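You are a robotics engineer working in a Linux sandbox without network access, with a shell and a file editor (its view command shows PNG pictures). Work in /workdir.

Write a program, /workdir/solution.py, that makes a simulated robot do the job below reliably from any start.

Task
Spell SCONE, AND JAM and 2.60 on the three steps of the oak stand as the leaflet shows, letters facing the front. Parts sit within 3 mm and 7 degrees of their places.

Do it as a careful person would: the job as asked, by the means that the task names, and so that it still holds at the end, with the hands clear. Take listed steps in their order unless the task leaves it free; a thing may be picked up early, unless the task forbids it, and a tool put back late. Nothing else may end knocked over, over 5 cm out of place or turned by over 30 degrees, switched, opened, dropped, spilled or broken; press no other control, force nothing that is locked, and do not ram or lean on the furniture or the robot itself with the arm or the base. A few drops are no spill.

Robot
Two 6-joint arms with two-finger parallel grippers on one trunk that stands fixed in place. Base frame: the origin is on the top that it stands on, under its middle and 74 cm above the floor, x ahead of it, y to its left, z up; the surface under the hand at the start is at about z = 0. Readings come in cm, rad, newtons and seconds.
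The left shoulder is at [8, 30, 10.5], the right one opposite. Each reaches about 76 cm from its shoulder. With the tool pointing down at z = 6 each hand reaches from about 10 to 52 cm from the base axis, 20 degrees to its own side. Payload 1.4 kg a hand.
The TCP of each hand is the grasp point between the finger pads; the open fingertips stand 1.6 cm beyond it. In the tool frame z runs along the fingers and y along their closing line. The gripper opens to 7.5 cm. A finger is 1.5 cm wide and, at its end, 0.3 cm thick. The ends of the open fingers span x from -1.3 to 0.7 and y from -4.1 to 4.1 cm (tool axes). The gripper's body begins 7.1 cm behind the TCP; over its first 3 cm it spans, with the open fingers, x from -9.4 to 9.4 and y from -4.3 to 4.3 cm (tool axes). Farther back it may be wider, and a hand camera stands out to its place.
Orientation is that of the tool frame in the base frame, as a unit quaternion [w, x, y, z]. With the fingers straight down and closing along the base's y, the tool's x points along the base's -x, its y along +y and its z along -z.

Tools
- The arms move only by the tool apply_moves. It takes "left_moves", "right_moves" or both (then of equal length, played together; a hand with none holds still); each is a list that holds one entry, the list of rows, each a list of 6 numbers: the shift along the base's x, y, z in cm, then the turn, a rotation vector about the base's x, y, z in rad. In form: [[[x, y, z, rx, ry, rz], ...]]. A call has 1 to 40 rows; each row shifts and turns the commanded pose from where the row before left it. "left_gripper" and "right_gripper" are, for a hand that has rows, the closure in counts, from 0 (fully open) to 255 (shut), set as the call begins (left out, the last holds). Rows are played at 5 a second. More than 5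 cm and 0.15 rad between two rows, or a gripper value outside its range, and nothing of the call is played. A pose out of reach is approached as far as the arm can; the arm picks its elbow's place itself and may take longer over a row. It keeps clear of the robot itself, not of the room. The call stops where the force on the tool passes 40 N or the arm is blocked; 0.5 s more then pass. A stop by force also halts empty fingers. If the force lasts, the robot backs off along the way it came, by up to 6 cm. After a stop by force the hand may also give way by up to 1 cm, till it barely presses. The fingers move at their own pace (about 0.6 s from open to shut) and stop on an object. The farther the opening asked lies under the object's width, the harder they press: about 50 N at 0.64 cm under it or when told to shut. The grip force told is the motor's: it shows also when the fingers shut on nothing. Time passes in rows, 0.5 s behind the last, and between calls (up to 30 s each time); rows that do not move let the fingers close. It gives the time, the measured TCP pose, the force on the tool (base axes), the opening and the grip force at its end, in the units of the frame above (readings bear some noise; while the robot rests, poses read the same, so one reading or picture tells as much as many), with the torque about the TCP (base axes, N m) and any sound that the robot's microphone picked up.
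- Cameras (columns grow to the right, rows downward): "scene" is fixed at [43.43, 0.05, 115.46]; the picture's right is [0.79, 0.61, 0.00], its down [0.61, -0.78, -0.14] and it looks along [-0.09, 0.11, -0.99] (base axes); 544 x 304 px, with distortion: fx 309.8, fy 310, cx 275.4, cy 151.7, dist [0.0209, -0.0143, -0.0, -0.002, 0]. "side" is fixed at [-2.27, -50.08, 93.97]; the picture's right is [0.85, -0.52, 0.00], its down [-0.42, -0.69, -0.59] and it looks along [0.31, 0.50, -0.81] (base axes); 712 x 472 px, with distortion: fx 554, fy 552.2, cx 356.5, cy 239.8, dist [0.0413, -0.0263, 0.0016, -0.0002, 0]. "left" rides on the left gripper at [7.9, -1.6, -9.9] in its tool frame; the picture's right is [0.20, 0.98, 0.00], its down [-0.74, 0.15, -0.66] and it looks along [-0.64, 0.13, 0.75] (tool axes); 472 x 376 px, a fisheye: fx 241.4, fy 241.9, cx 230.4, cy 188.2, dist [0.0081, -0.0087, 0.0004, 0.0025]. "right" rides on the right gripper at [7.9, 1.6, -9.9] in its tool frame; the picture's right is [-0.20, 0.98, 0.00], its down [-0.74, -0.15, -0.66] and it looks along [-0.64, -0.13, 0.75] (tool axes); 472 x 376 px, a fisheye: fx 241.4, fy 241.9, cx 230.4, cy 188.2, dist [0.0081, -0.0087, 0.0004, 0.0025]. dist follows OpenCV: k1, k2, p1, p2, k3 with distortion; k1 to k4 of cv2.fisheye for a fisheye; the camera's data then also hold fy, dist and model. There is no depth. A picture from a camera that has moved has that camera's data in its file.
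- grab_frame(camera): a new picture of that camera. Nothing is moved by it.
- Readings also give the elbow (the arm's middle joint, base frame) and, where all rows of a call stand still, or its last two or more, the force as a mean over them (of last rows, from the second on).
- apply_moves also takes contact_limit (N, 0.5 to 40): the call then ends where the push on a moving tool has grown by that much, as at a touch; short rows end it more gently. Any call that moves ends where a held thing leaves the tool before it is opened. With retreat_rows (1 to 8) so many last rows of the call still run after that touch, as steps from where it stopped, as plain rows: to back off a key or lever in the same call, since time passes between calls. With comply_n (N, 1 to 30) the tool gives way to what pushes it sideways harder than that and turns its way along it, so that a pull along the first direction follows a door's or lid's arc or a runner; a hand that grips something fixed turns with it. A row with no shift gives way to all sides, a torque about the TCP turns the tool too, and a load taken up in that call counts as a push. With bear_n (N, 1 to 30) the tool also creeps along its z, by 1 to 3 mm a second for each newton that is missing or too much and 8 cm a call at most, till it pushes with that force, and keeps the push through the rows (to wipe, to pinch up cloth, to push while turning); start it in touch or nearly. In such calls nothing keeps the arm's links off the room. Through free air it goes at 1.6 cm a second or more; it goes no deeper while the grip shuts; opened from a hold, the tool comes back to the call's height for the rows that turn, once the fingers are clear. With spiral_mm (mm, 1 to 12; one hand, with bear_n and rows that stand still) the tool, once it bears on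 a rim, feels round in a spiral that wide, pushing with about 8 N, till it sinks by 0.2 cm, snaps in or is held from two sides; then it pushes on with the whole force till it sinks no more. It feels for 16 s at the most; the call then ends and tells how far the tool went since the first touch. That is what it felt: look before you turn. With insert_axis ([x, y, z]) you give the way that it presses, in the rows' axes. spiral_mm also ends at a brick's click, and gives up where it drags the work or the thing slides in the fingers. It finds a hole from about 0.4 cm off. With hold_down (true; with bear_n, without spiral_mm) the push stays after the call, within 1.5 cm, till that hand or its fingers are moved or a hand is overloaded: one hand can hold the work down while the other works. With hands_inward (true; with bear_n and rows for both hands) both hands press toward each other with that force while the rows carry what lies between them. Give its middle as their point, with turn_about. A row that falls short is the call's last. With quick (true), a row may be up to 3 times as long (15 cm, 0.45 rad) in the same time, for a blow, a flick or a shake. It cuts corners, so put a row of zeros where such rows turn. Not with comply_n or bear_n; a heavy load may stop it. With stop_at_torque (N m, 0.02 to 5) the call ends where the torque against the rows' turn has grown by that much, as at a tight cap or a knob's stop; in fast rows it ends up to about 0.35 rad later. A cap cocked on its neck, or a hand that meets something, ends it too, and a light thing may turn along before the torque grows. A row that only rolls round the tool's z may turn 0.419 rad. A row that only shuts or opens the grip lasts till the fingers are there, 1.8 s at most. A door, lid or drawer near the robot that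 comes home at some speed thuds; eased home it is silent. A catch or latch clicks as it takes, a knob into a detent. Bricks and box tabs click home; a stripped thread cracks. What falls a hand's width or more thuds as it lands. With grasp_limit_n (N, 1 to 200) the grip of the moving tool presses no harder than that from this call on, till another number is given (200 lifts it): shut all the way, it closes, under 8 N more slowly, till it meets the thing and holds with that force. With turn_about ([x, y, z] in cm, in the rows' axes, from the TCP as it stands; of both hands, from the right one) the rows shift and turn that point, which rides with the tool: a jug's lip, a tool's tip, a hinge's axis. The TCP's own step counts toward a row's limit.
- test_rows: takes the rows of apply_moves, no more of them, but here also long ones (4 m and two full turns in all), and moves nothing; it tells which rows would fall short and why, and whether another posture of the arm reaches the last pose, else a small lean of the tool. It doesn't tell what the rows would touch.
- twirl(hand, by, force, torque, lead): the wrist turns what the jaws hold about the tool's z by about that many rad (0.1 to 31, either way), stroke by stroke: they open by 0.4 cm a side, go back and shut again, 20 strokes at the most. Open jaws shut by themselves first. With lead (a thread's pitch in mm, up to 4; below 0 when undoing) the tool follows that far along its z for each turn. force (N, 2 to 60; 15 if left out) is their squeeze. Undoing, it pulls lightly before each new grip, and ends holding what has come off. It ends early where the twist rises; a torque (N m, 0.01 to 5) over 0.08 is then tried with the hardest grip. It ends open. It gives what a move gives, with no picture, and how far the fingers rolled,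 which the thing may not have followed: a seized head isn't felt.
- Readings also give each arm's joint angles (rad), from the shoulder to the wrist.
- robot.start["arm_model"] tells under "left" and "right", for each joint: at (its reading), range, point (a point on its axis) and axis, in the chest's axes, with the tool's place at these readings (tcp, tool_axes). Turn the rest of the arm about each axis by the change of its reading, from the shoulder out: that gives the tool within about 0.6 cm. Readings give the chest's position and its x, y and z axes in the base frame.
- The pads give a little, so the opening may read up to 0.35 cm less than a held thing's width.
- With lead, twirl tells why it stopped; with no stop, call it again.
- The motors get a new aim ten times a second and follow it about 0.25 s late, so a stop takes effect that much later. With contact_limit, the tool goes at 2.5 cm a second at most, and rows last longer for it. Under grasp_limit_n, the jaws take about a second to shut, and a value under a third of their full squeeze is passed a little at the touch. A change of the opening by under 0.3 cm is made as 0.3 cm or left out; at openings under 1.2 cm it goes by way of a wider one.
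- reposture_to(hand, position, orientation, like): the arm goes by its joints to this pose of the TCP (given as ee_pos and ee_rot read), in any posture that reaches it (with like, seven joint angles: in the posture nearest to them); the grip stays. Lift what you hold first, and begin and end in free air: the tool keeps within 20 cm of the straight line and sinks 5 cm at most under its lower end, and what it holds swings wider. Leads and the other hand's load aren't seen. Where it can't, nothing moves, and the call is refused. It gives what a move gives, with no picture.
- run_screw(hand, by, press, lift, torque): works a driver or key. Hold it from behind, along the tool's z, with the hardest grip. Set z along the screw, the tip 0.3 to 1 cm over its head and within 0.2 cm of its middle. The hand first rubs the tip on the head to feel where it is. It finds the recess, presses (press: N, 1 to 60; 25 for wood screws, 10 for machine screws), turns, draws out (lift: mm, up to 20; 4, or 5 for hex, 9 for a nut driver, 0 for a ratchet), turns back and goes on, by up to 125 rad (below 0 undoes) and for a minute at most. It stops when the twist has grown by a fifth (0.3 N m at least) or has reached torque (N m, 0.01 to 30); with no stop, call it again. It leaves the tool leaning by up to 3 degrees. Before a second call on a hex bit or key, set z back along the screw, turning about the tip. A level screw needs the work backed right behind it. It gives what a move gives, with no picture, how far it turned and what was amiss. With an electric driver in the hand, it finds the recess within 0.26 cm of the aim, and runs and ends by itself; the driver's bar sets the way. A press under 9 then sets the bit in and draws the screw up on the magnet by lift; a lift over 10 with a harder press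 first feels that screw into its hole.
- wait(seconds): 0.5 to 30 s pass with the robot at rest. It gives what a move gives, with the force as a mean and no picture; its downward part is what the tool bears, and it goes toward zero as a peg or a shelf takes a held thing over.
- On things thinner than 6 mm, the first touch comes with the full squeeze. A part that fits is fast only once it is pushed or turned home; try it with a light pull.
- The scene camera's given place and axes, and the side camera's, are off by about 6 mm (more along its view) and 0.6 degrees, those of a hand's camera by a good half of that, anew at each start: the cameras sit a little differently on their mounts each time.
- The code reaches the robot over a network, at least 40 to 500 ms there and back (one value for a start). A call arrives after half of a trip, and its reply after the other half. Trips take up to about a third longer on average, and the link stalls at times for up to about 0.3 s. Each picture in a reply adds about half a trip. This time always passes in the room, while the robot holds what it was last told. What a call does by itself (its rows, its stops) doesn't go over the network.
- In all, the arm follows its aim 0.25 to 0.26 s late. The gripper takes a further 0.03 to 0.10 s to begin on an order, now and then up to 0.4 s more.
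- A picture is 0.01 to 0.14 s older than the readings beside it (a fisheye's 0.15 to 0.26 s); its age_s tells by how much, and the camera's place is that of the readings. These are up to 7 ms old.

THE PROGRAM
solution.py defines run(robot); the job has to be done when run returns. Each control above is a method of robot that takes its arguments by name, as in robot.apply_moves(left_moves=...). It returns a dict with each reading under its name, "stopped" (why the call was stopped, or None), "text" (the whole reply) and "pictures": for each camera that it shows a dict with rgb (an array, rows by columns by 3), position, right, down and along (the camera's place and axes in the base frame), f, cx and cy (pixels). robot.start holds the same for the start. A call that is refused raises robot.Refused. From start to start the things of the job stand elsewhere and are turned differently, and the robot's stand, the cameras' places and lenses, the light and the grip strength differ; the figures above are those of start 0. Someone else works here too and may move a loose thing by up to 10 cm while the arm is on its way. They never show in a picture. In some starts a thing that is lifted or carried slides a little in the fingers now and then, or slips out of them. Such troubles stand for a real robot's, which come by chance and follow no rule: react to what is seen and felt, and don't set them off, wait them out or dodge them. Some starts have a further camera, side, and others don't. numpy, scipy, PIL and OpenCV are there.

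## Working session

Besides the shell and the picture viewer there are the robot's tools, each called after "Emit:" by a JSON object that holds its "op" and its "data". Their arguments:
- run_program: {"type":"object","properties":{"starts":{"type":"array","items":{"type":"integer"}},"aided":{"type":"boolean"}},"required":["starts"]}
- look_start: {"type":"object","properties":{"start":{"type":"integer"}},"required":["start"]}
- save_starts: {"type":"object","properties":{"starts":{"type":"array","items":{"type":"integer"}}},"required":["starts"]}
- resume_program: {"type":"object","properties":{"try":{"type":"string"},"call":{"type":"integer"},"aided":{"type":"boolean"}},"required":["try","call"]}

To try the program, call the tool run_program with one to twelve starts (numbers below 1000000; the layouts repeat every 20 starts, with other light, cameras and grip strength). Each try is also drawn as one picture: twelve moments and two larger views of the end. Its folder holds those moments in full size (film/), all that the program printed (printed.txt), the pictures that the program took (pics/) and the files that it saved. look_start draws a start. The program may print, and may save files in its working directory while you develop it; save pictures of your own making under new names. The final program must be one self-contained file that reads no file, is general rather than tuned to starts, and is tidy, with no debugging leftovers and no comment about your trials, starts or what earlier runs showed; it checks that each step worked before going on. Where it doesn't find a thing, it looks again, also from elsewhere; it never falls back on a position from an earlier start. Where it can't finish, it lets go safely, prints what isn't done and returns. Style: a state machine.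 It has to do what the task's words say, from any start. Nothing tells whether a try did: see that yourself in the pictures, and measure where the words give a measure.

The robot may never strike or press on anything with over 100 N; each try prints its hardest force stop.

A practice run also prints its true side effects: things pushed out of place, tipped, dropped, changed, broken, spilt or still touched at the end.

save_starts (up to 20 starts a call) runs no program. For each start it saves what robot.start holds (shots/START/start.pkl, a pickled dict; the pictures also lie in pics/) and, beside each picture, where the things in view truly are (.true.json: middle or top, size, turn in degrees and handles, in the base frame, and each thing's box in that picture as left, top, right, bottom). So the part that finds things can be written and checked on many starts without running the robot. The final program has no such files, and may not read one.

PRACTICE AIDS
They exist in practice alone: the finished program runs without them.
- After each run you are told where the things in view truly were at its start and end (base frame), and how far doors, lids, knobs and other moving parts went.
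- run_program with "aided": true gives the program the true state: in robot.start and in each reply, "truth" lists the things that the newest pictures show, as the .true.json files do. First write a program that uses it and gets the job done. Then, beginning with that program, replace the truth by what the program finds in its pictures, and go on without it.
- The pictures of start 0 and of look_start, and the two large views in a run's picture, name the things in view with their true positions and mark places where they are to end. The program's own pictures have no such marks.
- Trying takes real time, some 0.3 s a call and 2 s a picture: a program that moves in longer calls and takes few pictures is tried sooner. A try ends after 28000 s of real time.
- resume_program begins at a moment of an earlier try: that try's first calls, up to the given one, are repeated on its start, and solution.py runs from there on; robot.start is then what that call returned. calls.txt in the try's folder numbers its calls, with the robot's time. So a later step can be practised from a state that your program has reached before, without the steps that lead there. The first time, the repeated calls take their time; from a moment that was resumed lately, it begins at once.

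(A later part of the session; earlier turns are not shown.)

```bash
cd /workdir; wc -l src/*.py dev/*; cat src/a_geometry.py src/b_shapes.py
```

```text
   145 src/a_geometry.py
   178 src/b_shapes.py
   178 src/c_vision.py
    45 src/c_wglyphs.py
   105 src/d_world.py
   192 src/e_plan.py
   170 src/f_arm.py
   195 src/g_job.py
    47 dev/ba.py
    62 dev/base.py
     2 dev/build.sh
    22 dev/dbg.py
    16 dev/e1.py
    21 dev/e2.py
    27 dev/e3.py
    28 dev/ex.py
    16 dev/fake.py
    45 dev/feas.py
     4 dev/fit1.pkl
    24 dev/g1.py
    16 dev/g2.py
    37 dev/g3.py
    29 dev/g4.py
    45 dev/g5.py
    26 dev/kin.py
    18 dev/lib.py
    26 dev/mkfont.py
    12 dev/ov.py
    13 dev/sheet.py
     7 dev/show.py
    11 dev/t_coarse.py
    13 dev/t_col.py
    16 dev/t_col2.py
    12 dev/t_read.py
    14 dev/t_route.py
    21 dev/tba.py
    11 dev/truth.py
   128 dev/vis0.py
    23 dev/x_survey.py
    10 dev/zoom.py
  2010 total
"""Spell SCONE / AND JAM / 2.60 on the oak letter stand.

The stand, the tile board and the tiles are found by fitting wire models of them to the edges in
the pictures. Every look through a hand's camera also calibrates that arm. A tile is taken by its
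faces, carried along a planned path, lined up over its slot by sight and eased in. A tile that no
arm can bring over in one go changes hands in a spare slot. `Job` is the state machine.

Lengths are in cm and angles in rad; a pose is a 4 x 4 matrix.
"""
import base64
import itertools
import zlib
from collections import namedtuple

import cv2
import numpy as np
from scipy.optimize import linear_sum_assignment
from scipy.spatial.transform import Rotation

DEGREE = np.pi / 180
RANDOM = np.random.default_rng(0)


# ---------------------------------------------------------------------------------------- poses

def shift(x=0.0, y=0.0, z=0.0):
    pose = np.eye(4)
    pose[:3, 3] = x, y, z
    return pose


def twist(vector):
    """The pose (or poses) of a rotation vector followed by a shift."""
    vector = np.asarray(vector, float)
    pose = np.zeros(vector.shape[:-1] + (4, 4))
    pose[..., :3, :3] = Rotation.from_rotvec(vector[..., :3]).as_matrix()
    pose[..., :3, 3] = vector[..., 3:]
    pose[..., 3, 3] = 1
    return pose


def untwist(pose):
    return np.r_[Rotation.from_matrix(pose[:3, :3]).as_rotvec(), pose[:3, 3]]


def turn(axis, angle):
    """The turn (or turns) about the x, y or z axis."""
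    return twist(np.multiply.outer(angle, np.eye(6)["xyz".index(axis)]))


def planar(x, y, yaw, z=0.0):
    return shift(x, y, z) @ turn("z", yaw)


def heading(pose):
    return np.arctan2(pose[1, 0], pose[0, 0])


def inverse(pose):
    return np.linalg.inv(pose)


def apply(pose, points):
    return np.asarray(points, float) @ np.swapaxes(pose[..., :3, :3], -1, -2) + (
        pose[:3, 3] if pose.ndim == 2 else pose[:, None, :3, 3])


def step_between(start, end):
    """The row of apply_moves that leads from one pose to the other."""
    return np.r_[end[:3, 3] - start[:3, 3], untwist(end @ inverse(start))[:3]]


def row_size(row):
    return max(np.linalg.norm(row[:3]), 28 * np.linalg.norm(row[3:]))


def unit(vectors):
    return vectors / (np.linalg.norm(vectors, axis=-1, keepdims=True) + 1e-12)


def slopes(function, x, step=1e-4):
    """A function's value at x and its Jacobian."""
    value = function(x)
    return value, np.stack([(function(x + step * e) - value) / step for e in np.eye(len(x))], -1)


# ----------------------------------------------------------------------------------- kinematics

SIDES = (1, -1)     # left, right
UPPER_ARM, FOREARM, WRIST, FOREARM_BEND = 26.4, 25.23, 7.4, 1.8109
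WRIST_TO_TCP = np.array([4.4, 0.0, 16.63])
JOINT_MIN = np.array([-2.58, -1.536, 0.035, -1.536, 0.035, -2.059])
JOINT_MAX = np.array([3.02, 2.059, 3.054, 1.536, 3.107, 2.059])
JOINT_LEVER = np.array([50.0, 45.0, 40.0, 28.0, 21.0, 13.0])
DOWN = np.diag([-1.0, 1.0, -1.0, 1.0])


def arm_foot(side):
    return np.array([6.0, 30.0 * side, 10.5])


def forward(side, joints):
    """The tool's pose, and the places of shoulder, elbow and both wrist joints."""
    q = np.moveaxis(np.asarray(joints, float), -1, 0)
    swing, bend, pitch = -side * q[0], FOREARM_BEND - q[1] - q[2], q[1] + q[2] + q[3] - np.pi
    out = np.cumsum([2.0 + 0 * swing, UPPER_ARM * np.sin(q[1]), FOREARM * np.cos(bend),
                     -WRIST * np.sin(pitch)], 0)
    up = np.cumsum([0 * swing, UPPER_ARM * np.cos(q[1]), FOREARM * np.sin(bend),
                    -WRIST * np.cos(pitch)], 0)
    chain = np.stack([out * np.cos(swing), out * np.sin(swing), up], -1) + arm_foot(side)
    tool = (turn("z", swing) @ turn("y", pitch) @ turn("x", side * (q[4] - np.pi / 2))
            @ turn("z", side * q[5]) @ DOWN)
    tool[..., :3, 3] = chain[3] + tool[..., :3, :3] @ WRIST_TO_TCP
    return tool, chain


def backward(side, tool):
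    """The joint angles of a tool pose (or poses); NaN where it is out of reach."""
    wrist = tool[..., :3, 3] - tool[..., :3, :3] @ WRIST_TO_TCP - arm_foot(side)
    swing = np.arctan2(wrist[..., 1], wrist[..., 0])
    m = turn("z", -swing) @ tool @ DOWN
    pitch = np.arctan2(m[..., 0, 2], m[..., 2, 2])
    out = np.hypot(wrist[..., 0], wrist[..., 1]) - 2.0 + WRIST * np.sin(pitch)
    up = wrist[..., 2] + WRIST * np.cos(pitch)
    span, rise = np.hypot(out, up), np.arctan2(up, out)
    with np.errstate(invalid="ignore"):
        upper = np.arccos((UPPER_ARM ** 2 + span ** 2 - FOREARM ** 2) / (2 * UPPER_ARM * span))
        lower = np.arccos((FOREARM ** 2 + span ** 2 - UPPER_ARM ** 2) / (2 * FOREARM * span))
    shoulder = np.pi / 2 - rise - upper
    elbow = FOREARM_BEND - shoulder - rise + lower
    return np.stack([-side * swing, shoulder, elbow, pitch + np.pi - shoulder - elbow,
                     np.pi / 2 - side * np.arcsin(np.clip(m[..., 1, 2], -1, 1)),
                     side * np.arctan2(m[..., 1, 0], m[..., 1, 1])], -1)


def joint_room(joints):
    """How far the nearest joint is from its stop."""
    return np.nan_to_num(np.minimum(joints - JOINT_MIN, JOINT_MAX - joints).min(-1), nan=-1.0)




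def span(joints, others):
    """Roughly how far the hand travels between two postures."""
    return np.linalg.norm((joints - others) * JOINT_LEVER, axis=-1)
# --------------------------------------------------------------------------------------- shapes

class Boxes:
    """Solid boxes, each given by two corners, that lie square in one frame."""

    def __init__(self, corners, frame=np.eye(4), grow=0.0):
        corners = np.array(corners, float).reshape(-1, 2, 3)
        self.low, self.high = corners.min(1) - grow, corners.max(1) + grow
        self.into_frame = inverse(frame)

    def distance(self, points, horizon=8.0):
        """Each point's distance from the boxes (below zero inside), exact up to the horizon."""
        points = apply(self.into_frame, points)
        result = np.full(len(points), horizon)
        near = ((points > self.low.min(0) - horizon) & (points < self.high.max(0) + horizon)).all(1)
        gaps = np.maximum(self.low - points[near, None], points[near, None] - self.high)
        result[near] = (np.linalg.norm(np.maximum(gaps, 0), axis=2)
                        + np.minimum(gaps.max(2), 0)).min(1)
        return result

    def hide(self, points, eye, skin=0.03):
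        """Which of the points the boxes hide from the eye."""
        points = apply(self.into_frame, points)[:, None]
        way = apply(self.into_frame, eye) - points + 1e-9
        first, second = (self.low + skin - points) / way, (self.high - skin - points) / way
        enter, leave = np.minimum(first, second).max(2), np.maximum(first, second).min(2)
        return ((enter < leave) & (leave > 0) & (enter < 1)).any(1)


def in_sight(points, eye, solids):
    hidden = np.zeros(len(points), bool)
    for solid in solids:
        hidden[~hidden] = solid.hide(points[~hidden], eye)
    return ~hidden


# A wire model is an array of edge samples; each holds a point, the edge's direction and, where
# it is known, the direction of the edge's darker side.

def line(start, end, spacing=0.8, dark=(0, 0, 0), trim=0.15):
    start, way = np.array(start, float), np.subtract(end, start).astype(float)
    length = np.linalg.norm(way) - 2 * trim
    count = max(1, round(length / spacing))
    along = trim + length * (np.arange(count) + 0.5) / count
    return np.array([[start + a * unit(way), unit(way), dark] for a in along])


def box_wire(low, high, spacing=(0.8, 0.8, 0.8)):
    corners = itertools.product(*zip(low, high))
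    return np.vstack([line(a, b, np.dot(spacing, np.not_equal(a, b)))
                      for a, b in itertools.combinations(corners, 2) if np.not_equal(a, b).sum() == 1])


def moved(wire, pose):
    wire = wire @ pose[:3, :3].T
    wire[:, 0] += pose[:3, 3]
    return wire


# A tile's frame lies in the middle of its foot: x along the line of text, y to its back, z up.
TILE_WIDTH, TILE_THICKNESS, TILE_HEIGHT = 3.2, 0.84, 5.6
TILE_BOX = np.array([[-TILE_WIDTH / 2, -TILE_THICKNESS / 2, 0],
                     [TILE_WIDTH / 2, TILE_THICKNESS / 2, TILE_HEIGHT]])
TILE_WIRE = box_wire(*TILE_BOX, (0.5, 0.3, 0.5))
FINE_TILE_WIRE = box_wire(*TILE_BOX, (0.3, 0.05, 0.25))
FINE_TILE_WIRE[FINE_TILE_WIRE[:, 0, 2] == 0, 0] *= (0.92, 0.88, 1)      # its foot tapers
TILE_POINTS = np.array(list(itertools.product(*TILE_BOX.T[:2], np.linspace(0, TILE_HEIGHT, 5))))

# The frames of stand and board lie in the middle of their feet, with the same axes as a tile's.
SLOT_LENGTH, SLOT_WIDTH, SLOT_PITCH = 3.35, 0.92, 3.8
SLOT_DEPTH = {"stand": 1.4, "board": 1.17}
STAND_HALF, STAND_BACK = 14.5, 8.3
STEPS = [(-8.3, 2.6), (-3.1, 6.4), (2.1, 10.2), (7.3, 19.6)]    # front and top; last: back board
STAND_BOXES = [[(-STAND_HALF, y, 0), (STAND_HALF, STAND_BACK, z)] for y, z in STEPS]
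MAT = np.array([42.0, 15.0, 1.0])
RACKS = [(x, y) for x in (-29.0, 29.0) for y in (8.5, 0.0, -8.5)]
RACK_TOP = MAT[2] + SLOT_DEPTH["board"]
RACK_BOXES = [[(x - 9.5, y - 1.3, MAT[2]), (x + 9.5, y + 1.3, RACK_TOP)] for x, y in RACKS]
FOOT_HEIGHT = {"board": 0.0, "stand": MAT[2]}

Slot = namedtuple("Slot", "owner x y z")    # the middle of its floor, in the owner's frame
STEP_SLOTS = [[Slot("stand", k * SLOT_PITCH, y + 2.6, z - SLOT_DEPTH["stand"])
               for k in range(-3, 4)] for y, z in STEPS[:3]]
RACK_SLOTS = [Slot("board", x + k * 6.2, y, MAT[2]) for x, y in RACKS for k in (-1, 0, 1)]

# The leaflet's lines in its order, from the top step down; the tile "2" bears the point as well.
LINES = [" SCONE ", "AND JAM", "  260  "]
GOALS = {slot: glyph for text, slots in zip(LINES, STEP_SLOTS[::-1])
         for glyph, slot in zip(text, slots) if glyph != " "}


def mouth_wire(slot):
    x, y, z = slot.x, slot.y, slot.z + SLOT_DEPTH[slot.owner]
    a, b = SLOT_LENGTH / 2, SLOT_WIDTH / 2
    lines = [line((x - a, y + s * b, z), (x + a, y + s * b, z), 0.8, (0, -s, 0)) for s in (-1, 1)]
    return np.vstack(lines + [line((x + s * a, y - b, z), (x + s * a, y + b, z), 0.25, (-s, 0, 0), 0.2)
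                              for s in (-1, 1)])


def stand_wire():
    lines = [mouth_wire(slot) for slot in itertools.chain(*STEP_SLOTS)]
    outline, level = [], 0.0
    for y, z in STEPS:
        outline += [(y, level), (y, z)]
        level = z
    outline += [(STAND_BACK, level), (STAND_BACK, 0.0)]
    for before, corner in zip(np.roll(outline, 1, 0), outline):
        lines.append(line((-STAND_HALF, *corner), (STAND_HALF, *corner), 1.2))
        lines += [line((x, *before), (x, *corner)) for x in (-STAND_HALF, STAND_HALF)]
    sign = [(x, STEPS[3][0], z) for x, z in
            [(-13.5, 15.12), (13.5, 15.12), (13.5, 19.15), (-13.5, 19.15)]]
    return np.vstack(lines + [line(a, b, 1.0) for a, b in zip(np.roll(sign, 1, 0), sign)])


def board_wire():
    x, y, z = MAT
    rim = [line((2 - x, s * y, z), (x - 2, s * y, z), 1.5) for s in (-1, 1)]
    rim += [line((s * x, 2 - y, z), (s * x, y - 2, z), 1.5) for s in (-1, 1)]
    return np.vstack(rim + [box_wire(*box) for box in RACK_BOXES])


WIRES = {"stand": stand_wire(), "board": board_wire()}
SOLIDS = {"stand": STAND_BOXES, "board": RACK_BOXES}

# A finger in tool axes: at each z, the x of its slanting back edge and its thickness.
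FINGER = np.array([(1.55, -0.42, 0.28), (0.5, -1.38, 0.48), (-1.1, -2.54, 0.76),
                   (-2.0, -3.19, 1.12), (-3.5, -4.3, 1.75), (-4.9, -9.4, 2.34), (-6.3, -9.4, 2.34)])
FINGER_FRONT, FULL_GAP = 0.6, 7.5
PAD = np.array([0.0, 0.0, 1.1])     # the middle of the fingertips' pads


def finger_sections(spacing):
    zs = np.arange(FINGER[0, 0], FINGER[-1, 0], -spacing)
    return zip(zs, *(np.interp(-zs, -FINGER[:, 0], FINGER[:, k]) for k in (1, 2)))


def finger_wire(gap):
    lines = []
    for s in (-1, 1):
        outer = [(FINGER_FRONT, s * (gap / 2 + t), z) for z, _, t in FINGER[:6]]
        back = [(x, s * gap / 2, z) for z, x, _ in FINGER[:5]]
        lines += [line(a, b, 0.25, (0, -s, 0), 0.05) for a, b in itertools.pairwise(outer)]
        lines += [line(a, b, 0.35, (1, 0, 0), 0.05) for a, b in itertools.pairwise(back)]
        tip = [(FINGER_FRONT, s * (gap / 2 + t), FINGER[0, 0]) for t in (-0.03, 0.12)]
        lines.append(line(*tip, 0.04, (0, 0, -1), 0.0))
    return np.vstack(lines)


def hand_boxes(gap):
    """What the hand hides from its own camera."""
    boxes = [[(back, s * gap / 2, z), (FINGER_FRONT, s * (gap / 2 + thickness), z + 0.7)]
             for z, back, thickness in list(finger_sections(0.7))[1:] for s in (-1, 1)]
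    return boxes + [[(-9.4, -4.3 - gap / 3, -14.0), (0.8, 4.3 + gap / 3, -6.1)]]


def hand_points(side, gap):
    """Points on the skin of the fingers, the gripper, its motor and its camera, in tool axes."""
    points = []
    for z, back, thickness in finger_sections(0.45):
        for s in (-1, 1):
            points += [(x, s * (gap / 2 + thickness), z)
                       for x in np.linspace(back, FINGER_FRONT, 2 + int(-back / 2.5))]
            points += [(x, s * gap / 2, z) for x in (back, FINGER_FRONT) if z > -2]
    points += [(x, y * half, z) for half, z in ((3.7, -6.3), (4.3, -7.1), (4.3, -8.6))
               for x in np.linspace(-9.4, 0.8, 5) for y in np.linspace(-1, 1, 7)]
    points += [(-4.4 + 3.3 * np.cos(a), 3.3 * np.sin(a), z)
               for z in (-10.5, -13.0) for a in np.arange(8) * np.pi / 4]
    camera = [(7.3, -10.9), (8.7, -9.5), (10.1, -10.9), (8.7, -12.3), (5.0, -11.0), (2.5, -11.3)]
    return np.array(points + [(x, y - 1.8 * side, z) for x, z in camera for y in (-1.1, 0, 1.1)])


def arm_boxes(side, joints):
    tool, chain = forward(side, joints)
    nodes = [arm_foot(side) * (1, 1, 0), *chain, apply(tool, (0, 0, -9)), apply(tool, (0, 0, -4))]
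    return [(p - 5.5, p + 5.5) for a, b in itertools.pairwise(nodes) for p in np.linspace(a, b, 4)]


CAMERA_POLE = [(-5, -6, 0), (10, 6, 80)]
```

```bash
cd /workdir; cat src/c_vision.py; cut -c1-200 src/c_wglyphs.py | head -120
```

```text
# --------------------------------------------------------------------------------------- vision

EDGE_NOISE = 0.6    # px
NUDGES = 1e-4 * np.vstack([np.zeros(6), np.eye(6)])


def spread(*deviations):
    return np.diag(np.square(deviations))


class Fit(namedtuple("Fit", "twist information support count")):
    """The twist that lays a wire on a picture's edges, and how many samples then lie on one."""

    @property
    def share(self):
        return self.support / (self.count + 10)


class Picture:
    def __init__(self, data):
        self.lens = data
        self.fisheye = data.get("model") == "fisheye"
        self.focal = np.array([data["f"], data.get("fy", data["f"])])
        self.centre = np.array([data["cx"], data["cy"]])
        self.dist = np.r_[data.get("dist", []), np.zeros(5)]
        self.pose = shift(*data["position"])
        axes = np.stack([data["right"], data["down"], data["along"]], 1)
        self.pose[:3, :3] = Rotation.from_matrix(axes).as_matrix()
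        self.image = cv2.GaussianBlur(np.asarray(data["rgb"], np.float32), (0, 0), 0.6)

    @property
    def eye(self):
        return self.pose[:3, 3]

    def pixels(self, points):
        x, y, z = np.moveaxis(apply(inverse(self.pose), points), -1, 0)
        k = self.dist
        if self.fisheye:
            r = np.hypot(x, y) + 1e-12
            angle = np.arctan2(r, z)
            scale = angle / r * np.polyval([k[3], k[2], k[1], k[0], 1], np.minimum(angle, 1.5) ** 2)
            u, v = x * scale, y * scale
        else:
            x, y = x / np.maximum(z, 1e-3), y / np.maximum(z, 1e-3)
            r2 = np.minimum(x * x + y * y, 2.0)
            scale = np.polyval([k[4], k[1], k[0], 1], r2)
            u = x * scale + 2 * k[2] * x * y + k[3] * (r2 + 2 * x * x)
            v = y * scale + 2 * k[3] * x * y + k[2] * (r2 + 2 * y * y)
        return np.stack([u, v], -1) * self.focal + self.centre

    def shows(self, pixels):
        size = np.array(self.image.shape[1::-1])
        inside = ((pixels > 3) & (pixels < size - 4)).all(-1)
        if self.fisheye:
            inside &= np.linalg.norm((pixels - self.centre) / self.focal, axis=-1) < 1.0
        return inside

    def sample(self, pixels, layer=None):
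        """The image (or a layer of its size) at a table of pixels."""
        pixels = np.clip(pixels, -1e4, 1e4).astype(np.float32)
        return cv2.remap(self.image if layer is None else layer, pixels[..., 0], pixels[..., 1],
                         cv2.INTER_CUBIC, borderMode=cv2.BORDER_REPLICATE)

    def visible(self, wire, solids):
        wire = wire[self.shows(self.pixels(wire[:, 0]))]
        return wire[in_sight(wire[:, 0], self.eye, solids)]

    def find_edges(self, wire, reach):
        """For each sample: its pixel, its normal, the way to the best edge and that edge's weight."""
        at = self.pixels(wire[:, 0])
        along = unit(self.pixels(wire[:, 0] + 0.02 * wire[:, 1]) - at)
        normal = along[:, ::-1] * (-1, 1)
        dark = np.sign(((self.pixels(wire[:, 0] + 0.02 * wire[:, 2]) - at) * normal).sum(1))
        dark = (dark * wire[:, 2].any(1))[:, None]
        ways = np.arange(-reach - 1, reach + 1.01, 0.5)
        across = at[:, None] + ways[:, None] * normal[:, None]
        profile = sum(self.sample(across + s * along[:, None]) for s in (-1.5, 0, 1.5)) / 3
        change = profile[:, 2:] - profile[:, :-2]
        slope = np.where(dark, -dark * change.sum(2) / 3 ** 0.5, np.linalg.norm(change, axis=2))
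        before, here, after = slope[:, :-2], slope[:, 1:-1], slope[:, 2:]
        ways = ways[2:-2]
        contrast = here / (profile[:, 2:-2].mean(2) + 40) * ((here >= before) & (here > after))
        merit = np.minimum(contrast, 0.25) * np.exp(-(ways / reach) ** 2)
        best = np.arange(len(at)), merit.argmax(1)
        bend = np.minimum(before[best] - 2 * here[best] + after[best], -1e-6)
        way = ways[best[1]] + np.clip(0.25 * (before[best] - after[best]) / bend, -0.5, 0.5)
        return at, normal, way, np.clip((contrast[best] - 0.04) / 0.12, 0, 1) * self.shows(at)

    def fit(self, wire, frame, covariance, reaches, start):
        """Move a wire onto the edges by a twist in `frame` that has the given prior covariance."""
        local, x, prior = moved(wire, inverse(frame)), np.array(start, float), inverse(covariance)
        for reach in reaches:
            _, normal, way, weight = self.find_edges(moved(local, frame @ twist(x)), reach)
            across = (self.pixels(apply(frame @ twist(x + NUDGES), local[:, 0])) * normal).sum(2)
            jacobian, step = (across[1:] - across[0]).T / NUDGES.max(), np.zeros(6)
            for _ in range(4):
                trust = weight / (1 + ((way - jacobian @ step) / (0.3 * reach)) ** 2) ** 1.5
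                pull = jacobian.T * trust / EDGE_NOISE ** 2
                step = np.linalg.solve(pull @ jacobian + prior, pull @ way - prior @ x)
            x += step
        support = weight @ np.exp(-0.5 * ((way - jacobian @ step) / 0.7) ** 2)
        return Fit(x, pull @ jacobian, support - 0.25 * x @ prior @ x, len(wire))

    def match(self, wire, frame, covariance, tries=1, reach=6):
        """The best fit of the wire from several first guesses."""
        if len(wire) < 8:
            return Fit(np.zeros(6), np.zeros((6, 6)), 0.0, len(wire))
        sparse = wire[::1 + len(wire) // 450]
        narrowing = np.round(np.geomspace(reach, 2, 5) * 2) / 2
        guesses = RANDOM.multivariate_normal(np.zeros(6), covariance, tries)
        guesses[0] = 0
        best = max((self.fit(sparse, frame, covariance, narrowing, guess) for guess in guesses),
                   key=lambda fit: fit.support)
        return self.fit(wire, frame, covariance, (2, 1.5, 1.5), best.twist)

    def colour_layer(self, name):
        """From -1 to 1: how much each pixel looks like the oak stand or like the green board."""
        red, green, blue = np.moveaxis(cv2.GaussianBlur(self.image, (0, 0), 0.8) + 4, -1, 0)
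        table = self.pixels(list(itertools.product(range(0, 14, 2), range(-20, 21, 2), [0])))
        bright = green / np.percentile(self.sample(table[None], green), 60)
        dark = np.clip((0.8 - bright) / 0.08, -1, 1)
        redness = (red - green) / (red + green)
        if name == "stand":
            return np.minimum(np.clip((redness - 0.035) / 0.03, -1, 1), dark)
        wooden = np.minimum(-dark, np.clip((0.87 - blue / green) / 0.05, -1, 1))
        return np.clip(-redness / 0.025, 0, 1) * (dark > 0) - np.maximum(wooden, 0)


def colour_probes(name):
    """Points that have a thing's colour and points that don't, in its own frame."""
    half = np.array([STAND_HALF, STAND_BACK]) if name == "stand" else MAT[:2]
    grid = np.array(list(itertools.product(np.linspace(-1, 1, 13), np.linspace(-1, 1, 7))))
    inner, outer = grid * (half - 1.2), grid[np.abs(grid).max(1) == 1] * (half + 2.0)
    off = np.c_[outer, np.zeros(len(outer))]
    if name == "stand":
        on = np.c_[inner, [max(z for front, z in STEPS if front < y) for y in inner[:, 1]]]
        on = np.vstack([on] + [[(x, y, z) for x in np.linspace(-13, 13, 7)] for y, z in
                               [(STEPS[3][0], 13), (STAND_BACK, 4), (STAND_BACK, 11),
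                                (STAND_BACK, 18)]])
    else:
        on = [(s * x, y, MAT[2]) for s in (-1, 1) for x in (17.5, 22, 27, 32, 37, 40.7)
              for y in (-13, -8.5, -4.2, 0, 4.2, 8.5, 13) if abs(x - 29) > 9 or y % 8.5]
        off = np.vstack([off, [(x + d, y, RACK_TOP) for x, y in RACKS
                               for d in (-8.7, -3.1, 3.1, 8.7)]])
    return np.vstack([on, off]), np.r_[np.full(len(on), 1 / len(on)),
                                       np.full(len(off), -0.7 / len(off))]


def colour_guesses(picture, name, count):
    """The poses on the table that best match a thing's colours."""
    points, weights = colour_probes(name)
    places = np.array(list(itertools.product(np.arange(15, 56, 1.2), np.arange(-27, 28, 1.2),
                                             [FOOT_HEIGHT[name]])))
    yaws = np.arange(-180, 180, 7.5) if name == "stand" else np.arange(-126, -53, 2.5)
    layer, guesses = picture.colour_layer(name), []
    for yaw in yaws * DEGREE:
        middle = planar(35, 0, yaw, FOOT_HEIGHT[name])
        seen = in_sight(apply(middle, points), picture.eye, [Boxes(SOLIDS[name], middle)])
        pixels = picture.pixels(places[:, None] + apply(turn("z", yaw), points[seen]))
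        scores = (picture.sample(pixels, layer) * picture.shows(pixels)) @ weights[seen]
        x, y, z = places[scores.argmax()]
        guesses.append((scores.max(), planar(x, y, yaw, z)))
    return [pose for _, pose in sorted(guesses, key=lambda guess: -guess[0])[:count]]


def locate(picture, name, others=()):
    """The pose of the stand or the board in a picture from afar, and the share of edges found."""
    def refine(pose, tries):
        wire = picture.visible(moved(WIRES[name], pose), [Boxes(SOLIDS[name], pose), *others])
        fit = picture.match(wire, pose, spread(0.006, 0.006, 0.05, 1.2, 1.2, 0.3), tries, reach=4)
        pose = pose @ twist(fit.twist)
        return planar(*pose[:2, 3], heading(pose), FOOT_HEIGHT[name]), fit.support / (fit.count + 60)

    guesses = colour_guesses(picture, name, 10 if name == "stand" else 3)
    if name == "stand":
        guesses += [pose @ turn("z", np.pi) for pose in guesses[:3]]
    found = sorted((refine(pose, 4) for pose in guesses), key=lambda result: -result[1])
    return max((refine(pose, 8) for pose, _ in found[:3]), key=lambda result: result[1])


# --------------------------------------------------------------------------------------- glyphs

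TILE_SET = "AACDEJMNNORST02456"
GLYPHS = "".join(dict.fromkeys(TILE_SET))
FACE = np.array([[(x, -TILE_THICKNESS / 2, z) for x in np.linspace(-1.4, 1.4, 17)]
                 for z in np.linspace(5.2, 1.7, 19)])
# The tiles' typeface: for each glyph, how much ink (0 to 7) there is at the points of FACE.
TYPEFACE = np.frombuffer(zlib.decompress(base64.b64decode("""
eNrNWMmW4yAMtDb4/z8ebYBEJ+np13MYH+KkgrEpVFLJz/P6IML2G2QIVADHHG0IzTmoXTHn5HqFAXUS0inaJDQHjzKJTiEk
k6Hc1ABZ14BNodMO1CE2Clh/DAUJ9IgpBhOPyQh+2BQIaJMEQP4fcl6DyCL6DUlPituhZNg/ekrADlhfXxMIxMyFRNBnGOM8
uq1e/MEWwMaFLmBRZKsHJ+UCxjVCH6QDbRMuYKxLOqCTYruEY2cgKPQH24CSzEi5GCfN9kDX5zsVrLKMIU76k8Qrj+icP8n8
Od6EoB1QHt0PoRqCzIVT29vY0ANwwA2AbwEcm7d/BeiDTQ9lCLEIaSRPMnpSCzJmRqViJL5a3lxh8HG4wyD1E4WPBaGG4QH0
FnaXBtwjvkbM8y3QdAB2lyH4HrCtox22TyPrI5DhZGefwyJkHUqqiV82RZQR0zh0WTp1R8ufhBwsdn5VAPg/APJiRG4lZNZZ
QEaJZeUKmIwNWDLFFoSRLzUKT8RppkwCI/yCxU9CxsyCi2G9ReQJPa/KIUsUrZTIBkzpEawbsGtwlEsM8NMGNGGdmsMWg2TL
KcAUtgISGTZqh/5dAKNDBZJlSs/s5WYlQ6saloEiOzq9DjBEPfG6qaVEv2tlQ4ta1uqiHCKwpUf0sqIf8eVdFEY51hF754f4
EuTI1p5I71qELTegQzqgeeoCfG0tW+iKC2BsjQoI+mW1nMgF+HbtKmaADQlAgyaydgKwANupE5QKJIMZgxSnGoihZ/hckaFa
Gs+FWO2H7+aRlzy7Esajc4QW1kRvAP0W4G+BdkmUaFdueq2syGl7nPHtgzwZWkERLrUXWzn5i4qsF6j0C73uacbgmn+YdooJ
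8lwVxeXI/jwASGVdt5nKHBYrUq1Tug0qeVBVV62kTae7VUcoY8UMgWu8XBMuJ0v0k1JGp9qFDebg7Gt8rqiDp9TgTdyHigxW
gUq5BU9DxSjjdI97EnukFrmM4kPHCEUChVNOocX1Mt9CN9IMe5jnjZiOLIw2ZWqIFyv7OWj7wme7mrVTYR2XL8woRO6uxll8
E4ZvhIzM3dVYupmzuBpl2H629Y6dgA7w3AD8EoAfACcdTqwB48Cq1v5xgOTFFbILsmnbGayFeLcnbyyNZVC6erFRWrzstJqQ
scnUlf2U2rAB+CHADcB7BL6eA0u6SDkHiZ6DON1i7062MZQ7CnF76071WwpROxy+m9liWW2jzStw0bWOL/EQKa7IB0X6Wr01
uI0w1l1J1bYBNLr2saZK8AkGl1t4Z+q5w9b+QNQOd9a2RD1cYG6kPfIwROyA9euu4DxCzCcSET5U5KenQhPUGHK9VOjNxrgA
mhcwrv7GMvrV8AjWDsa2AesI64g8N66qP71nmnPVuWhES9Y2/ZElT4uoI0FzNItCY97uYuZm4GlYxIfh8dZkLyB4vWOI03tf
COwNzdlOylxIJez82SvAWBtrBXpWQ2MEob/aaWWekpLSimtfTrOkVHesJcfq4p4W3NFUFT2EkEeVum6Vc5TpMRo809E6vHhm
gxesMosw1eyYwdhW9KWgtFzo/rXlQu8DpNZbNGJ728XnmtAonnt6dKhdrU7J3n4drfPMNwClrLmnm9C6vWIN4i4lH/hzlBYv
OinKt2wQ3topTFMDqfYhp422dzeSLd5600X56gb+AOC8KnA=
""")), np.uint8).reshape(len(GLYPHS), -1)


def pattern(ink):
    return unit(ink - ink.mean(-1, keepdims=True))


def glyph_scores(picture, pose, solids):
    """How well each glyph matches the face of a tile at this pose; None if it can't be seen."""
    probes = apply(pose, FACE[::3, ::4].reshape(-1, 3))
    pixels = picture.pixels(probes)
    facing = unit(picture.eye - probes.mean(0)) @ -pose[:3, 1]
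    if facing < 0.25 or not (picture.shows(pixels) & in_sight(probes, picture.eye, solids)).all():
        return None
    offsets = np.array(list(itertools.product(np.linspace(-0.15, 0.15, 5), [0], (-0.2, 0, 0.2))))
    faces = picture.pixels(apply(pose, FACE.reshape(-1, 3) + offsets[:, None]))
    return (pattern(-picture.sample(faces).mean(2)) @ pattern(TYPEFACE.astype(float)).T).max(0)
```

```bash
cd /workdir; cat src/d_world.py src/e_plan.py
```

```text
# ---------------------------------------------------------------------------------------- world

Tile = namedtuple("Tile", "glyph turned")       # turned: it faces its owner's back
Stop = namedtuple("Stop", "slot turned")
GOOD_SHARE = 0.42


class World:
    """Where the tiles are, and a Kalman filter over what the pictures tell of all else.

    Its state holds each arm's lasting joint errors, a passing share of them that fades as the arm
    moves on, the board's place on the table and the stand's place on the board.
    """

    LASTING = {1: slice(0, 6), -1: slice(6, 12)}
    PASSING = {1: slice(12, 18), -1: slice(18, 24)}
    PLACE = {"board": slice(24, 27), "stand": slice(27, 30)}
    PASSING_ERROR = 0.006

    def __init__(self):
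        self.state = np.zeros(30)
        self.covariance = spread(*[0.03] * 12, *[self.PASSING_ERROR] * 12, *[1.0] * 6)
        self.last_joints = {1: np.zeros(6), -1: np.zeros(6)}
        self.tiles = {}
        self.strays = []

    def put(self, name, pose, distance, angle):
        """Start a thing's place afresh; the stand's is given on the board."""
        part = self.PLACE[name]
        self.state[part] = *pose[:2, 3], heading(pose)
        self.covariance[part] = self.covariance[:, part] = 0
        self.covariance[part, part] = spread(distance, distance, angle)

    def frame(self, name, state=None):
        state = self.state if state is None else state
        board = planar(*state[self.PLACE["board"]])
        return board if name == "board" else board @ planar(*state[self.PLACE[name]], MAT[2])

    def joint_error(self, side, state=None):
        state = self.state if state is None else state
        return state[self.LASTING[side]] + state[self.PASSING[side]]

    def seat(self, slot, turned=False):
        """The pose of a tile that stands in a slot."""
        return self.frame(slot.owner) @ planar(slot.x, slot.y, np.pi * turned, slot.z)

    def over(self, stop, height, lean=0.0):
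        """The pose of a tile whose foot is so high over a slot's mouth, leaning about that."""
        return (self.seat(*stop) @ shift(z=SLOT_DEPTH[stop.slot.owner]) @ turn("x", lean)
                @ shift(z=height))

    def solids(self, without=None, grow=0.0):
        """The stand, the racks and the tiles, the latter grown by so much."""
        solids = [Boxes(TILE_BOX, pose, grow) for pose in self.strays]
        for name, boxes in SOLIDS.items():
            tiles = [TILE_BOX + slot[1:] + [[-grow], [grow]] for slot in self.tiles
                     if slot.owner == name and slot != without]
            solids.append(Boxes([*boxes, *tiles], self.frame(name)))
        return solids

    def wire(self, name):
        tiles = [moved(TILE_WIRE, shift(*slot[1:])) for slot in self.tiles
                 if slot.owner == name == "board"]
        return moved(np.vstack([WIRES[name], *tiles]), self.frame(name))

    def note_motion(self, side, joints):
        """Let an arm's passing error fade by the way it has gone since its last picture."""
        keep = np.ones(30)
        keep[self.PASSING[side]] = np.exp(-0.02 - span(joints, self.last_joints[side]) / 25)
        self.state *= keep
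        self.covariance *= np.outer(keep, keep)
        self.covariance += np.diag((1 - keep ** 2) * self.PASSING_ERROR ** 2)
        self.last_joints[side] = joints

    def register(self, picture, camera, name, in_the_way):
        """Learn from a thing's edges in a hand's picture; `camera` gives its pose for a state."""
        picture.pose, expected = camera(self.state), self.frame(name)
        wire = picture.visible(self.wire(name), self.solids() + in_the_way)
        if len(wire) < 40:
            return 0.0
        middle = shift(*np.median(wire[:, 0], 0))

        def seeming_twist(state):
            return untwist(inverse(middle) @ picture.pose @ inverse(camera(state))
                           @ self.frame(name, state) @ inverse(expected) @ middle)

        _, jacobian = slopes(seeming_twist, self.state)
        doubt = jacobian @ self.covariance @ jacobian.T + spread(*[3e-4] * 3, *[3e-3] * 3)
        blur = picture.focal[0] * np.trace(doubt[3:, 3:]) ** 0.5 / np.linalg.norm(
            middle[:3, 3] - picture.eye)
        fit = picture.match(wire, middle, doubt, int(min(3 + blur ** 2 / 6, 90)),
                            np.clip(blur / 2, 5, 12))
        if fit.share < GOOD_SHARE + 0.1:
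            fit = max(fit, picture.match(wire, middle, 4 * doubt, 30, 8), key=lambda f: f.support)
        note(f"   {name} n={fit.count} share={fit.share:.2f} blur={blur:.1f}", fit.twist)  # dbg
        if fit.share >= GOOD_SHARE:
            link = self.covariance @ jacobian.T
            for _ in range(3):
                self.state += link @ np.linalg.solve(doubt, fit.twist - seeming_twist(self.state))
            noise = inverse(fit.information + 1e-3 * np.eye(6)) + spread(*[1e-3] * 3, *[0.02] * 3)
            self.covariance -= link @ np.linalg.solve(doubt + noise, link.T)
            picture.pose = camera(self.state)
        return fit.share


# ------------------------------------------------------------------------------------- planning

def grip_pose(flip, tilt, depth):
    """The tool in the frame of a tile whose faces it holds, the pads so far below the top."""
    return (shift(z=TILE_HEIGHT - depth) @ turn("z", np.pi * flip) @ turn("y", -tilt) @ DOWN
            @ shift(*-PAD))


GRIP_CHOICES = np.array(list(itertools.product((0, 1), np.arange(-20, 46, 5) * DEGREE, (1.0, 1.7))))
GRIPS = np.array([grip_pose(*choice) for choice in GRIP_CHOICES])
GRIP_COSTS = (GRIP_CHOICES[:, 1] / DEGREE - 5) ** 2 / 900 + 0.4 * (GRIP_CHOICES[:, 2] < 1.5)
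LEANS = np.array([0, 3, -3]) * DEGREE       # the play that a slot leaves to a tile
TAKING_GAP, LEAVING_GAP = 2.3, 1.35
LET_GO, HOVER, FREE = -1.05, 0.4, 0.8       # heights of a tile's foot over a slot's mouth
PATH_MARGIN = 1.8


def off_tile(tile, grip):
    """The tool's pose with its open fingers just above the tile that it is to take or has left."""
    return tile @ shift(z=TILE_HEIGHT - apply(grip, PAD)[2] + 0.9) @ grip


def tipped(side, tool, pivot, angle):
    """The tool tipped about a point, its fingers away from the arm's foot: this spares the wrist."""
    axis = unit(np.cross(apply(tool, -WRIST_TO_TCP) - arm_foot(side), (0, 0, 1)))
    return shift(*pivot) @ twist([*angle * axis, 0, 0, 0]) @ shift(*-pivot) @ tool


class Space:
    """The room that one arm has. Postures are joint angles as its motors read them."""

    def __init__(self, world, side, gap, held=None, without=None, other_arm=None):
        self.world, self.side, self.error = world, side, world.joint_error(side)
        self.into_board = inverse(world.frame("board"))
        self.skin = hand_points(side, gap)
        if held is not None:
            self.skin = np.vstack([self.skin, apply(held, TILE_POINTS)])
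        self.solids = world.solids(without) + [Boxes(CAMERA_POLE)]
        if other_arm is not None:
            self.solids.append(Boxes(arm_boxes(-side, other_arm)))

    def posture(self, tool):
        return backward(self.side, tool) - self.error

    def tool(self, posture):
        return forward(self.side, posture + self.error)[0]

    def clearance(self, postures):
        """For each posture, the least distance of arm, hand and load from anything else."""
        tool, chain = forward(self.side, postures + self.error)
        joints = [chain[0] / 2 + chain[1] / 2, *chain[1:], apply(tool, [(-4.4, 0, -12)])[:, 0]]
        links = np.concatenate([np.linspace(a, b, count, axis=1) for (a, b), count
                                in zip(itertools.pairwise(joints), (3, 8, 3, 3))], 1)
        points = np.concatenate([apply(tool, self.skin), links], 1)
        flat = points.reshape(-1, 3)
        _, y, z = apply(self.into_board, flat).T
        leaflet = (MAT[1] + 0.5 + 0.5 * z - y) / 1.12
        distance = np.min([z - MAT[2], leaflet, *(s.distance(flat) for s in self.solids)], 0)
        distance = distance.reshape(points.shape[:2])
        distance[:, len(self.skin):] -= 3.4
        return distance.min(1)

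    def judge(self, tools):
        """Joint room and clearance at a table of tool poses."""
        postures = self.posture(tools.reshape(-1, 4, 4))
        room, clearance = joint_room(postures), np.full(len(postures), -9.0)
        if (room > 0).any():
            clearance[room > 0] = self.clearance(postures[room > 0])
        return room.reshape(tools.shape[:-2]), clearance.reshape(tools.shape[:-2])

    def docking(self, stop, grips, least_clearance):
        """What it costs to work at a slot with each grip (inf: can't be done), and the best lean."""
        tiles = np.array([[self.world.over(stop, h, lean) for h in (LET_GO, FREE)] for lean in LEANS])
        room, clearance = (v.min(2) for v in self.judge(tiles @ grips[:, None, None]))
        cost = ((np.maximum(0.16 - room, 0) / 0.1) ** 2 + 2 * np.abs(LEANS)
                + 2 * np.maximum(least_clearance + 0.9 - clearance, 0) ** 2)
        cost[(room < 0.04) | (clearance < least_clearance)] = np.inf
        return cost.min(1), LEANS[cost.argmin(1)]

    def standoff(self, tool, across):
        """A pose a little above this one with more room; `across` is the slot's frame."""
        options = list(itertools.product((0, -1.5, 1.5), (0, -1.8, 1.8), (2.2, 1.0), (0, 0.1, 0.2)))
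        tools = np.array([shift(*across[:3, :3] @ way) @ tipped(self.side, tool, tool[:3, 3], tilt)
                          for *way, tilt in options])
        room, clearance = self.judge(tools)
        effort = np.abs(options) @ (0.1, 0.1, 0, 2)
        merit = np.minimum(clearance, PATH_MARGIN + 0.3) + 25 * np.minimum(room, 0.08) - effort
        return tools[merit.argmax()]

    def path(self, start, goal):
        """Postures that lead from start to goal (bidirectional random trees), or None."""
        ends = np.array([start, goal])
        at_ends = self.clearance(ends) - 0.25

        def advance(a, b):
            steps = np.linspace(a, b, 2 + int(span(a, b) / 1.2))
            needed = (at_ends + 0.2 * span(steps[:, None], ends)).min(1).clip(max=PATH_MARGIN)
            blocked = self.clearance(steps) < needed
            return steps[max(blocked.argmax() - 2, 0)] if blocked.any() else b

        def grow(tree, target):
            branch = min(tree, key=lambda nodes: span(nodes[-1], target))
            tree.append(branch + [advance(branch[-1], target)])
            return tree[-1]

        trees, target = ([[start]], [[goal]]), start
        for attempt in range(400):
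            one, other = trees[::-1] if attempt % 2 else trees
            first = grow(one, target)
            second = grow(other, first[-1])
            if second[-1] is first[-1]:
                nodes = first + second[-2::-1]
                return self.shorten(nodes[::-1] if attempt % 2 else nodes, advance)
            scatter = RANDOM.normal(size=6) * min(0.2 + attempt / 100, 0.6)
            target = np.clip(start + RANDOM.uniform(-0.1, 1.1) * (goal - start) + scatter,
                             JOINT_MIN + 0.08, JOINT_MAX - 0.08)
        return None

    @staticmethod
    def shorten(nodes, advance):
        for _ in range(25 if len(nodes) > 3 else 0):
            i, j = sorted(RANDOM.integers(len(nodes) - 1, size=2))
            a, b = (nodes[k] + RANDOM.uniform() * (nodes[k + 1] - nodes[k]) for k in (i, j))
            if i < j and advance(a, b) is b:
                nodes = nodes[:i + 1] + [a, b] + nodes[j + 1:]
        return nodes

    def paced(self, nodes):
        """One posture for each row along a path: the less room, the shorter the rows."""
        steps = np.vstack([np.linspace(a, b, 2 + int(span(a, b)))
                           for a, b in itertools.pairwise(nodes)])
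        tools = self.tool(steps)
        sizes = np.array([row_size(step_between(a, b)) for a, b in itertools.pairwise(tools)])
        times = np.r_[0, np.cumsum(1e-9 + sizes / np.clip(0.9 * self.clearance(steps[1:]), 0.8, 3.5))]
        ticks = np.linspace(0, times[-1], 2 + int(times[-1]))[1:]
        return np.stack([np.interp(ticks, times, joint) for joint in steps.T], 1)


Transfer = namedtuple("Transfer", "cost side grip source target")


class Router:
    """Finds the arms, grips and spare slots by which a tile gets to its goal."""

    RELAY_COST = 5.0

    def __init__(self, world, goal, glyph, vacated=None, barred=()):
        self.world, self.goal, self.barred = world, Stop(goal, False), barred
        self.spare = [Stop(slot, turned) for slot in itertools.chain(RACK_SLOTS, *STEP_SLOTS)
                      for turned in (False, True)
                      if (slot not in world.tiles or slot == vacated) and GOALS.get(slot) != glyph]
        self.spaces = {(side, gap): Space(world, side, gap, without=vacated)
                       for side in SIDES for gap in (TAKING_GAP, LEAVING_GAP)}

    def costs(self, stop, gap, sides=SIDES, grips=GRIPS):
        """A table of arms by grips for taking or leaving a tile at a stop."""
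        least = 0.3 if gap == TAKING_GAP else -0.1
        return np.array([self.spaces[side, gap].docking(stop, grips, least)[0]
                         + 2.0 * self.barred.count((side, stop)) for side in sides])

    def onward_costs(self):
        """The costs of leaving the tile at each spare stop and of getting it on from there."""
        take, leave = (np.array([self.costs(stop, gap) for stop in self.spare])
                       for gap in (TAKING_GAP, LEAVING_GAP))
        onward = np.full(len(self.spare), np.inf)
        direct = self.costs(self.goal, LEAVING_GAP)
        for _ in range(2):
            best = np.minimum(direct, (leave + onward[:, None, None]).min(0))
            onward = (take + best + GRIP_COSTS).min((1, 2)) + self.RELAY_COST
        return leave, onward

    def from_slot(self, source, relays):
        """The best next transfer for the tile that stands at `source`."""
        targets, leave = [self.goal], self.costs(self.goal, LEAVING_GAP)[None]
        if relays:
            spare_leave, onward = self.onward_costs()
            onward[[stop == source for stop in self.spare]] = np.inf
            targets += self.spare
            leave = np.vstack([leave, spare_leave + onward[:, None, None]])
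        total = self.costs(source, TAKING_GAP) + GRIP_COSTS + leave
        target, side, grip = np.unravel_index(total.argmin(), total.shape)
        return Transfer(total.min(), SIDES[side], GRIPS[grip], source, targets[target])

    def from_hand(self, side, held):
        """The best stop for the tile that a hand holds; None if there is none."""
        costs = [self.costs(self.goal, LEAVING_GAP, [side], inverse(held)[None]).item()]
        if costs[0] > self.RELAY_COST:
            costs += [self.costs(stop, LEAVING_GAP, [side], inverse(held)[None]).item() + onward
                      for stop, onward in zip(self.spare, self.onward_costs()[1])]
        return [self.goal, *self.spare][np.argmin(costs)] if min(costs) < np.inf else None
```

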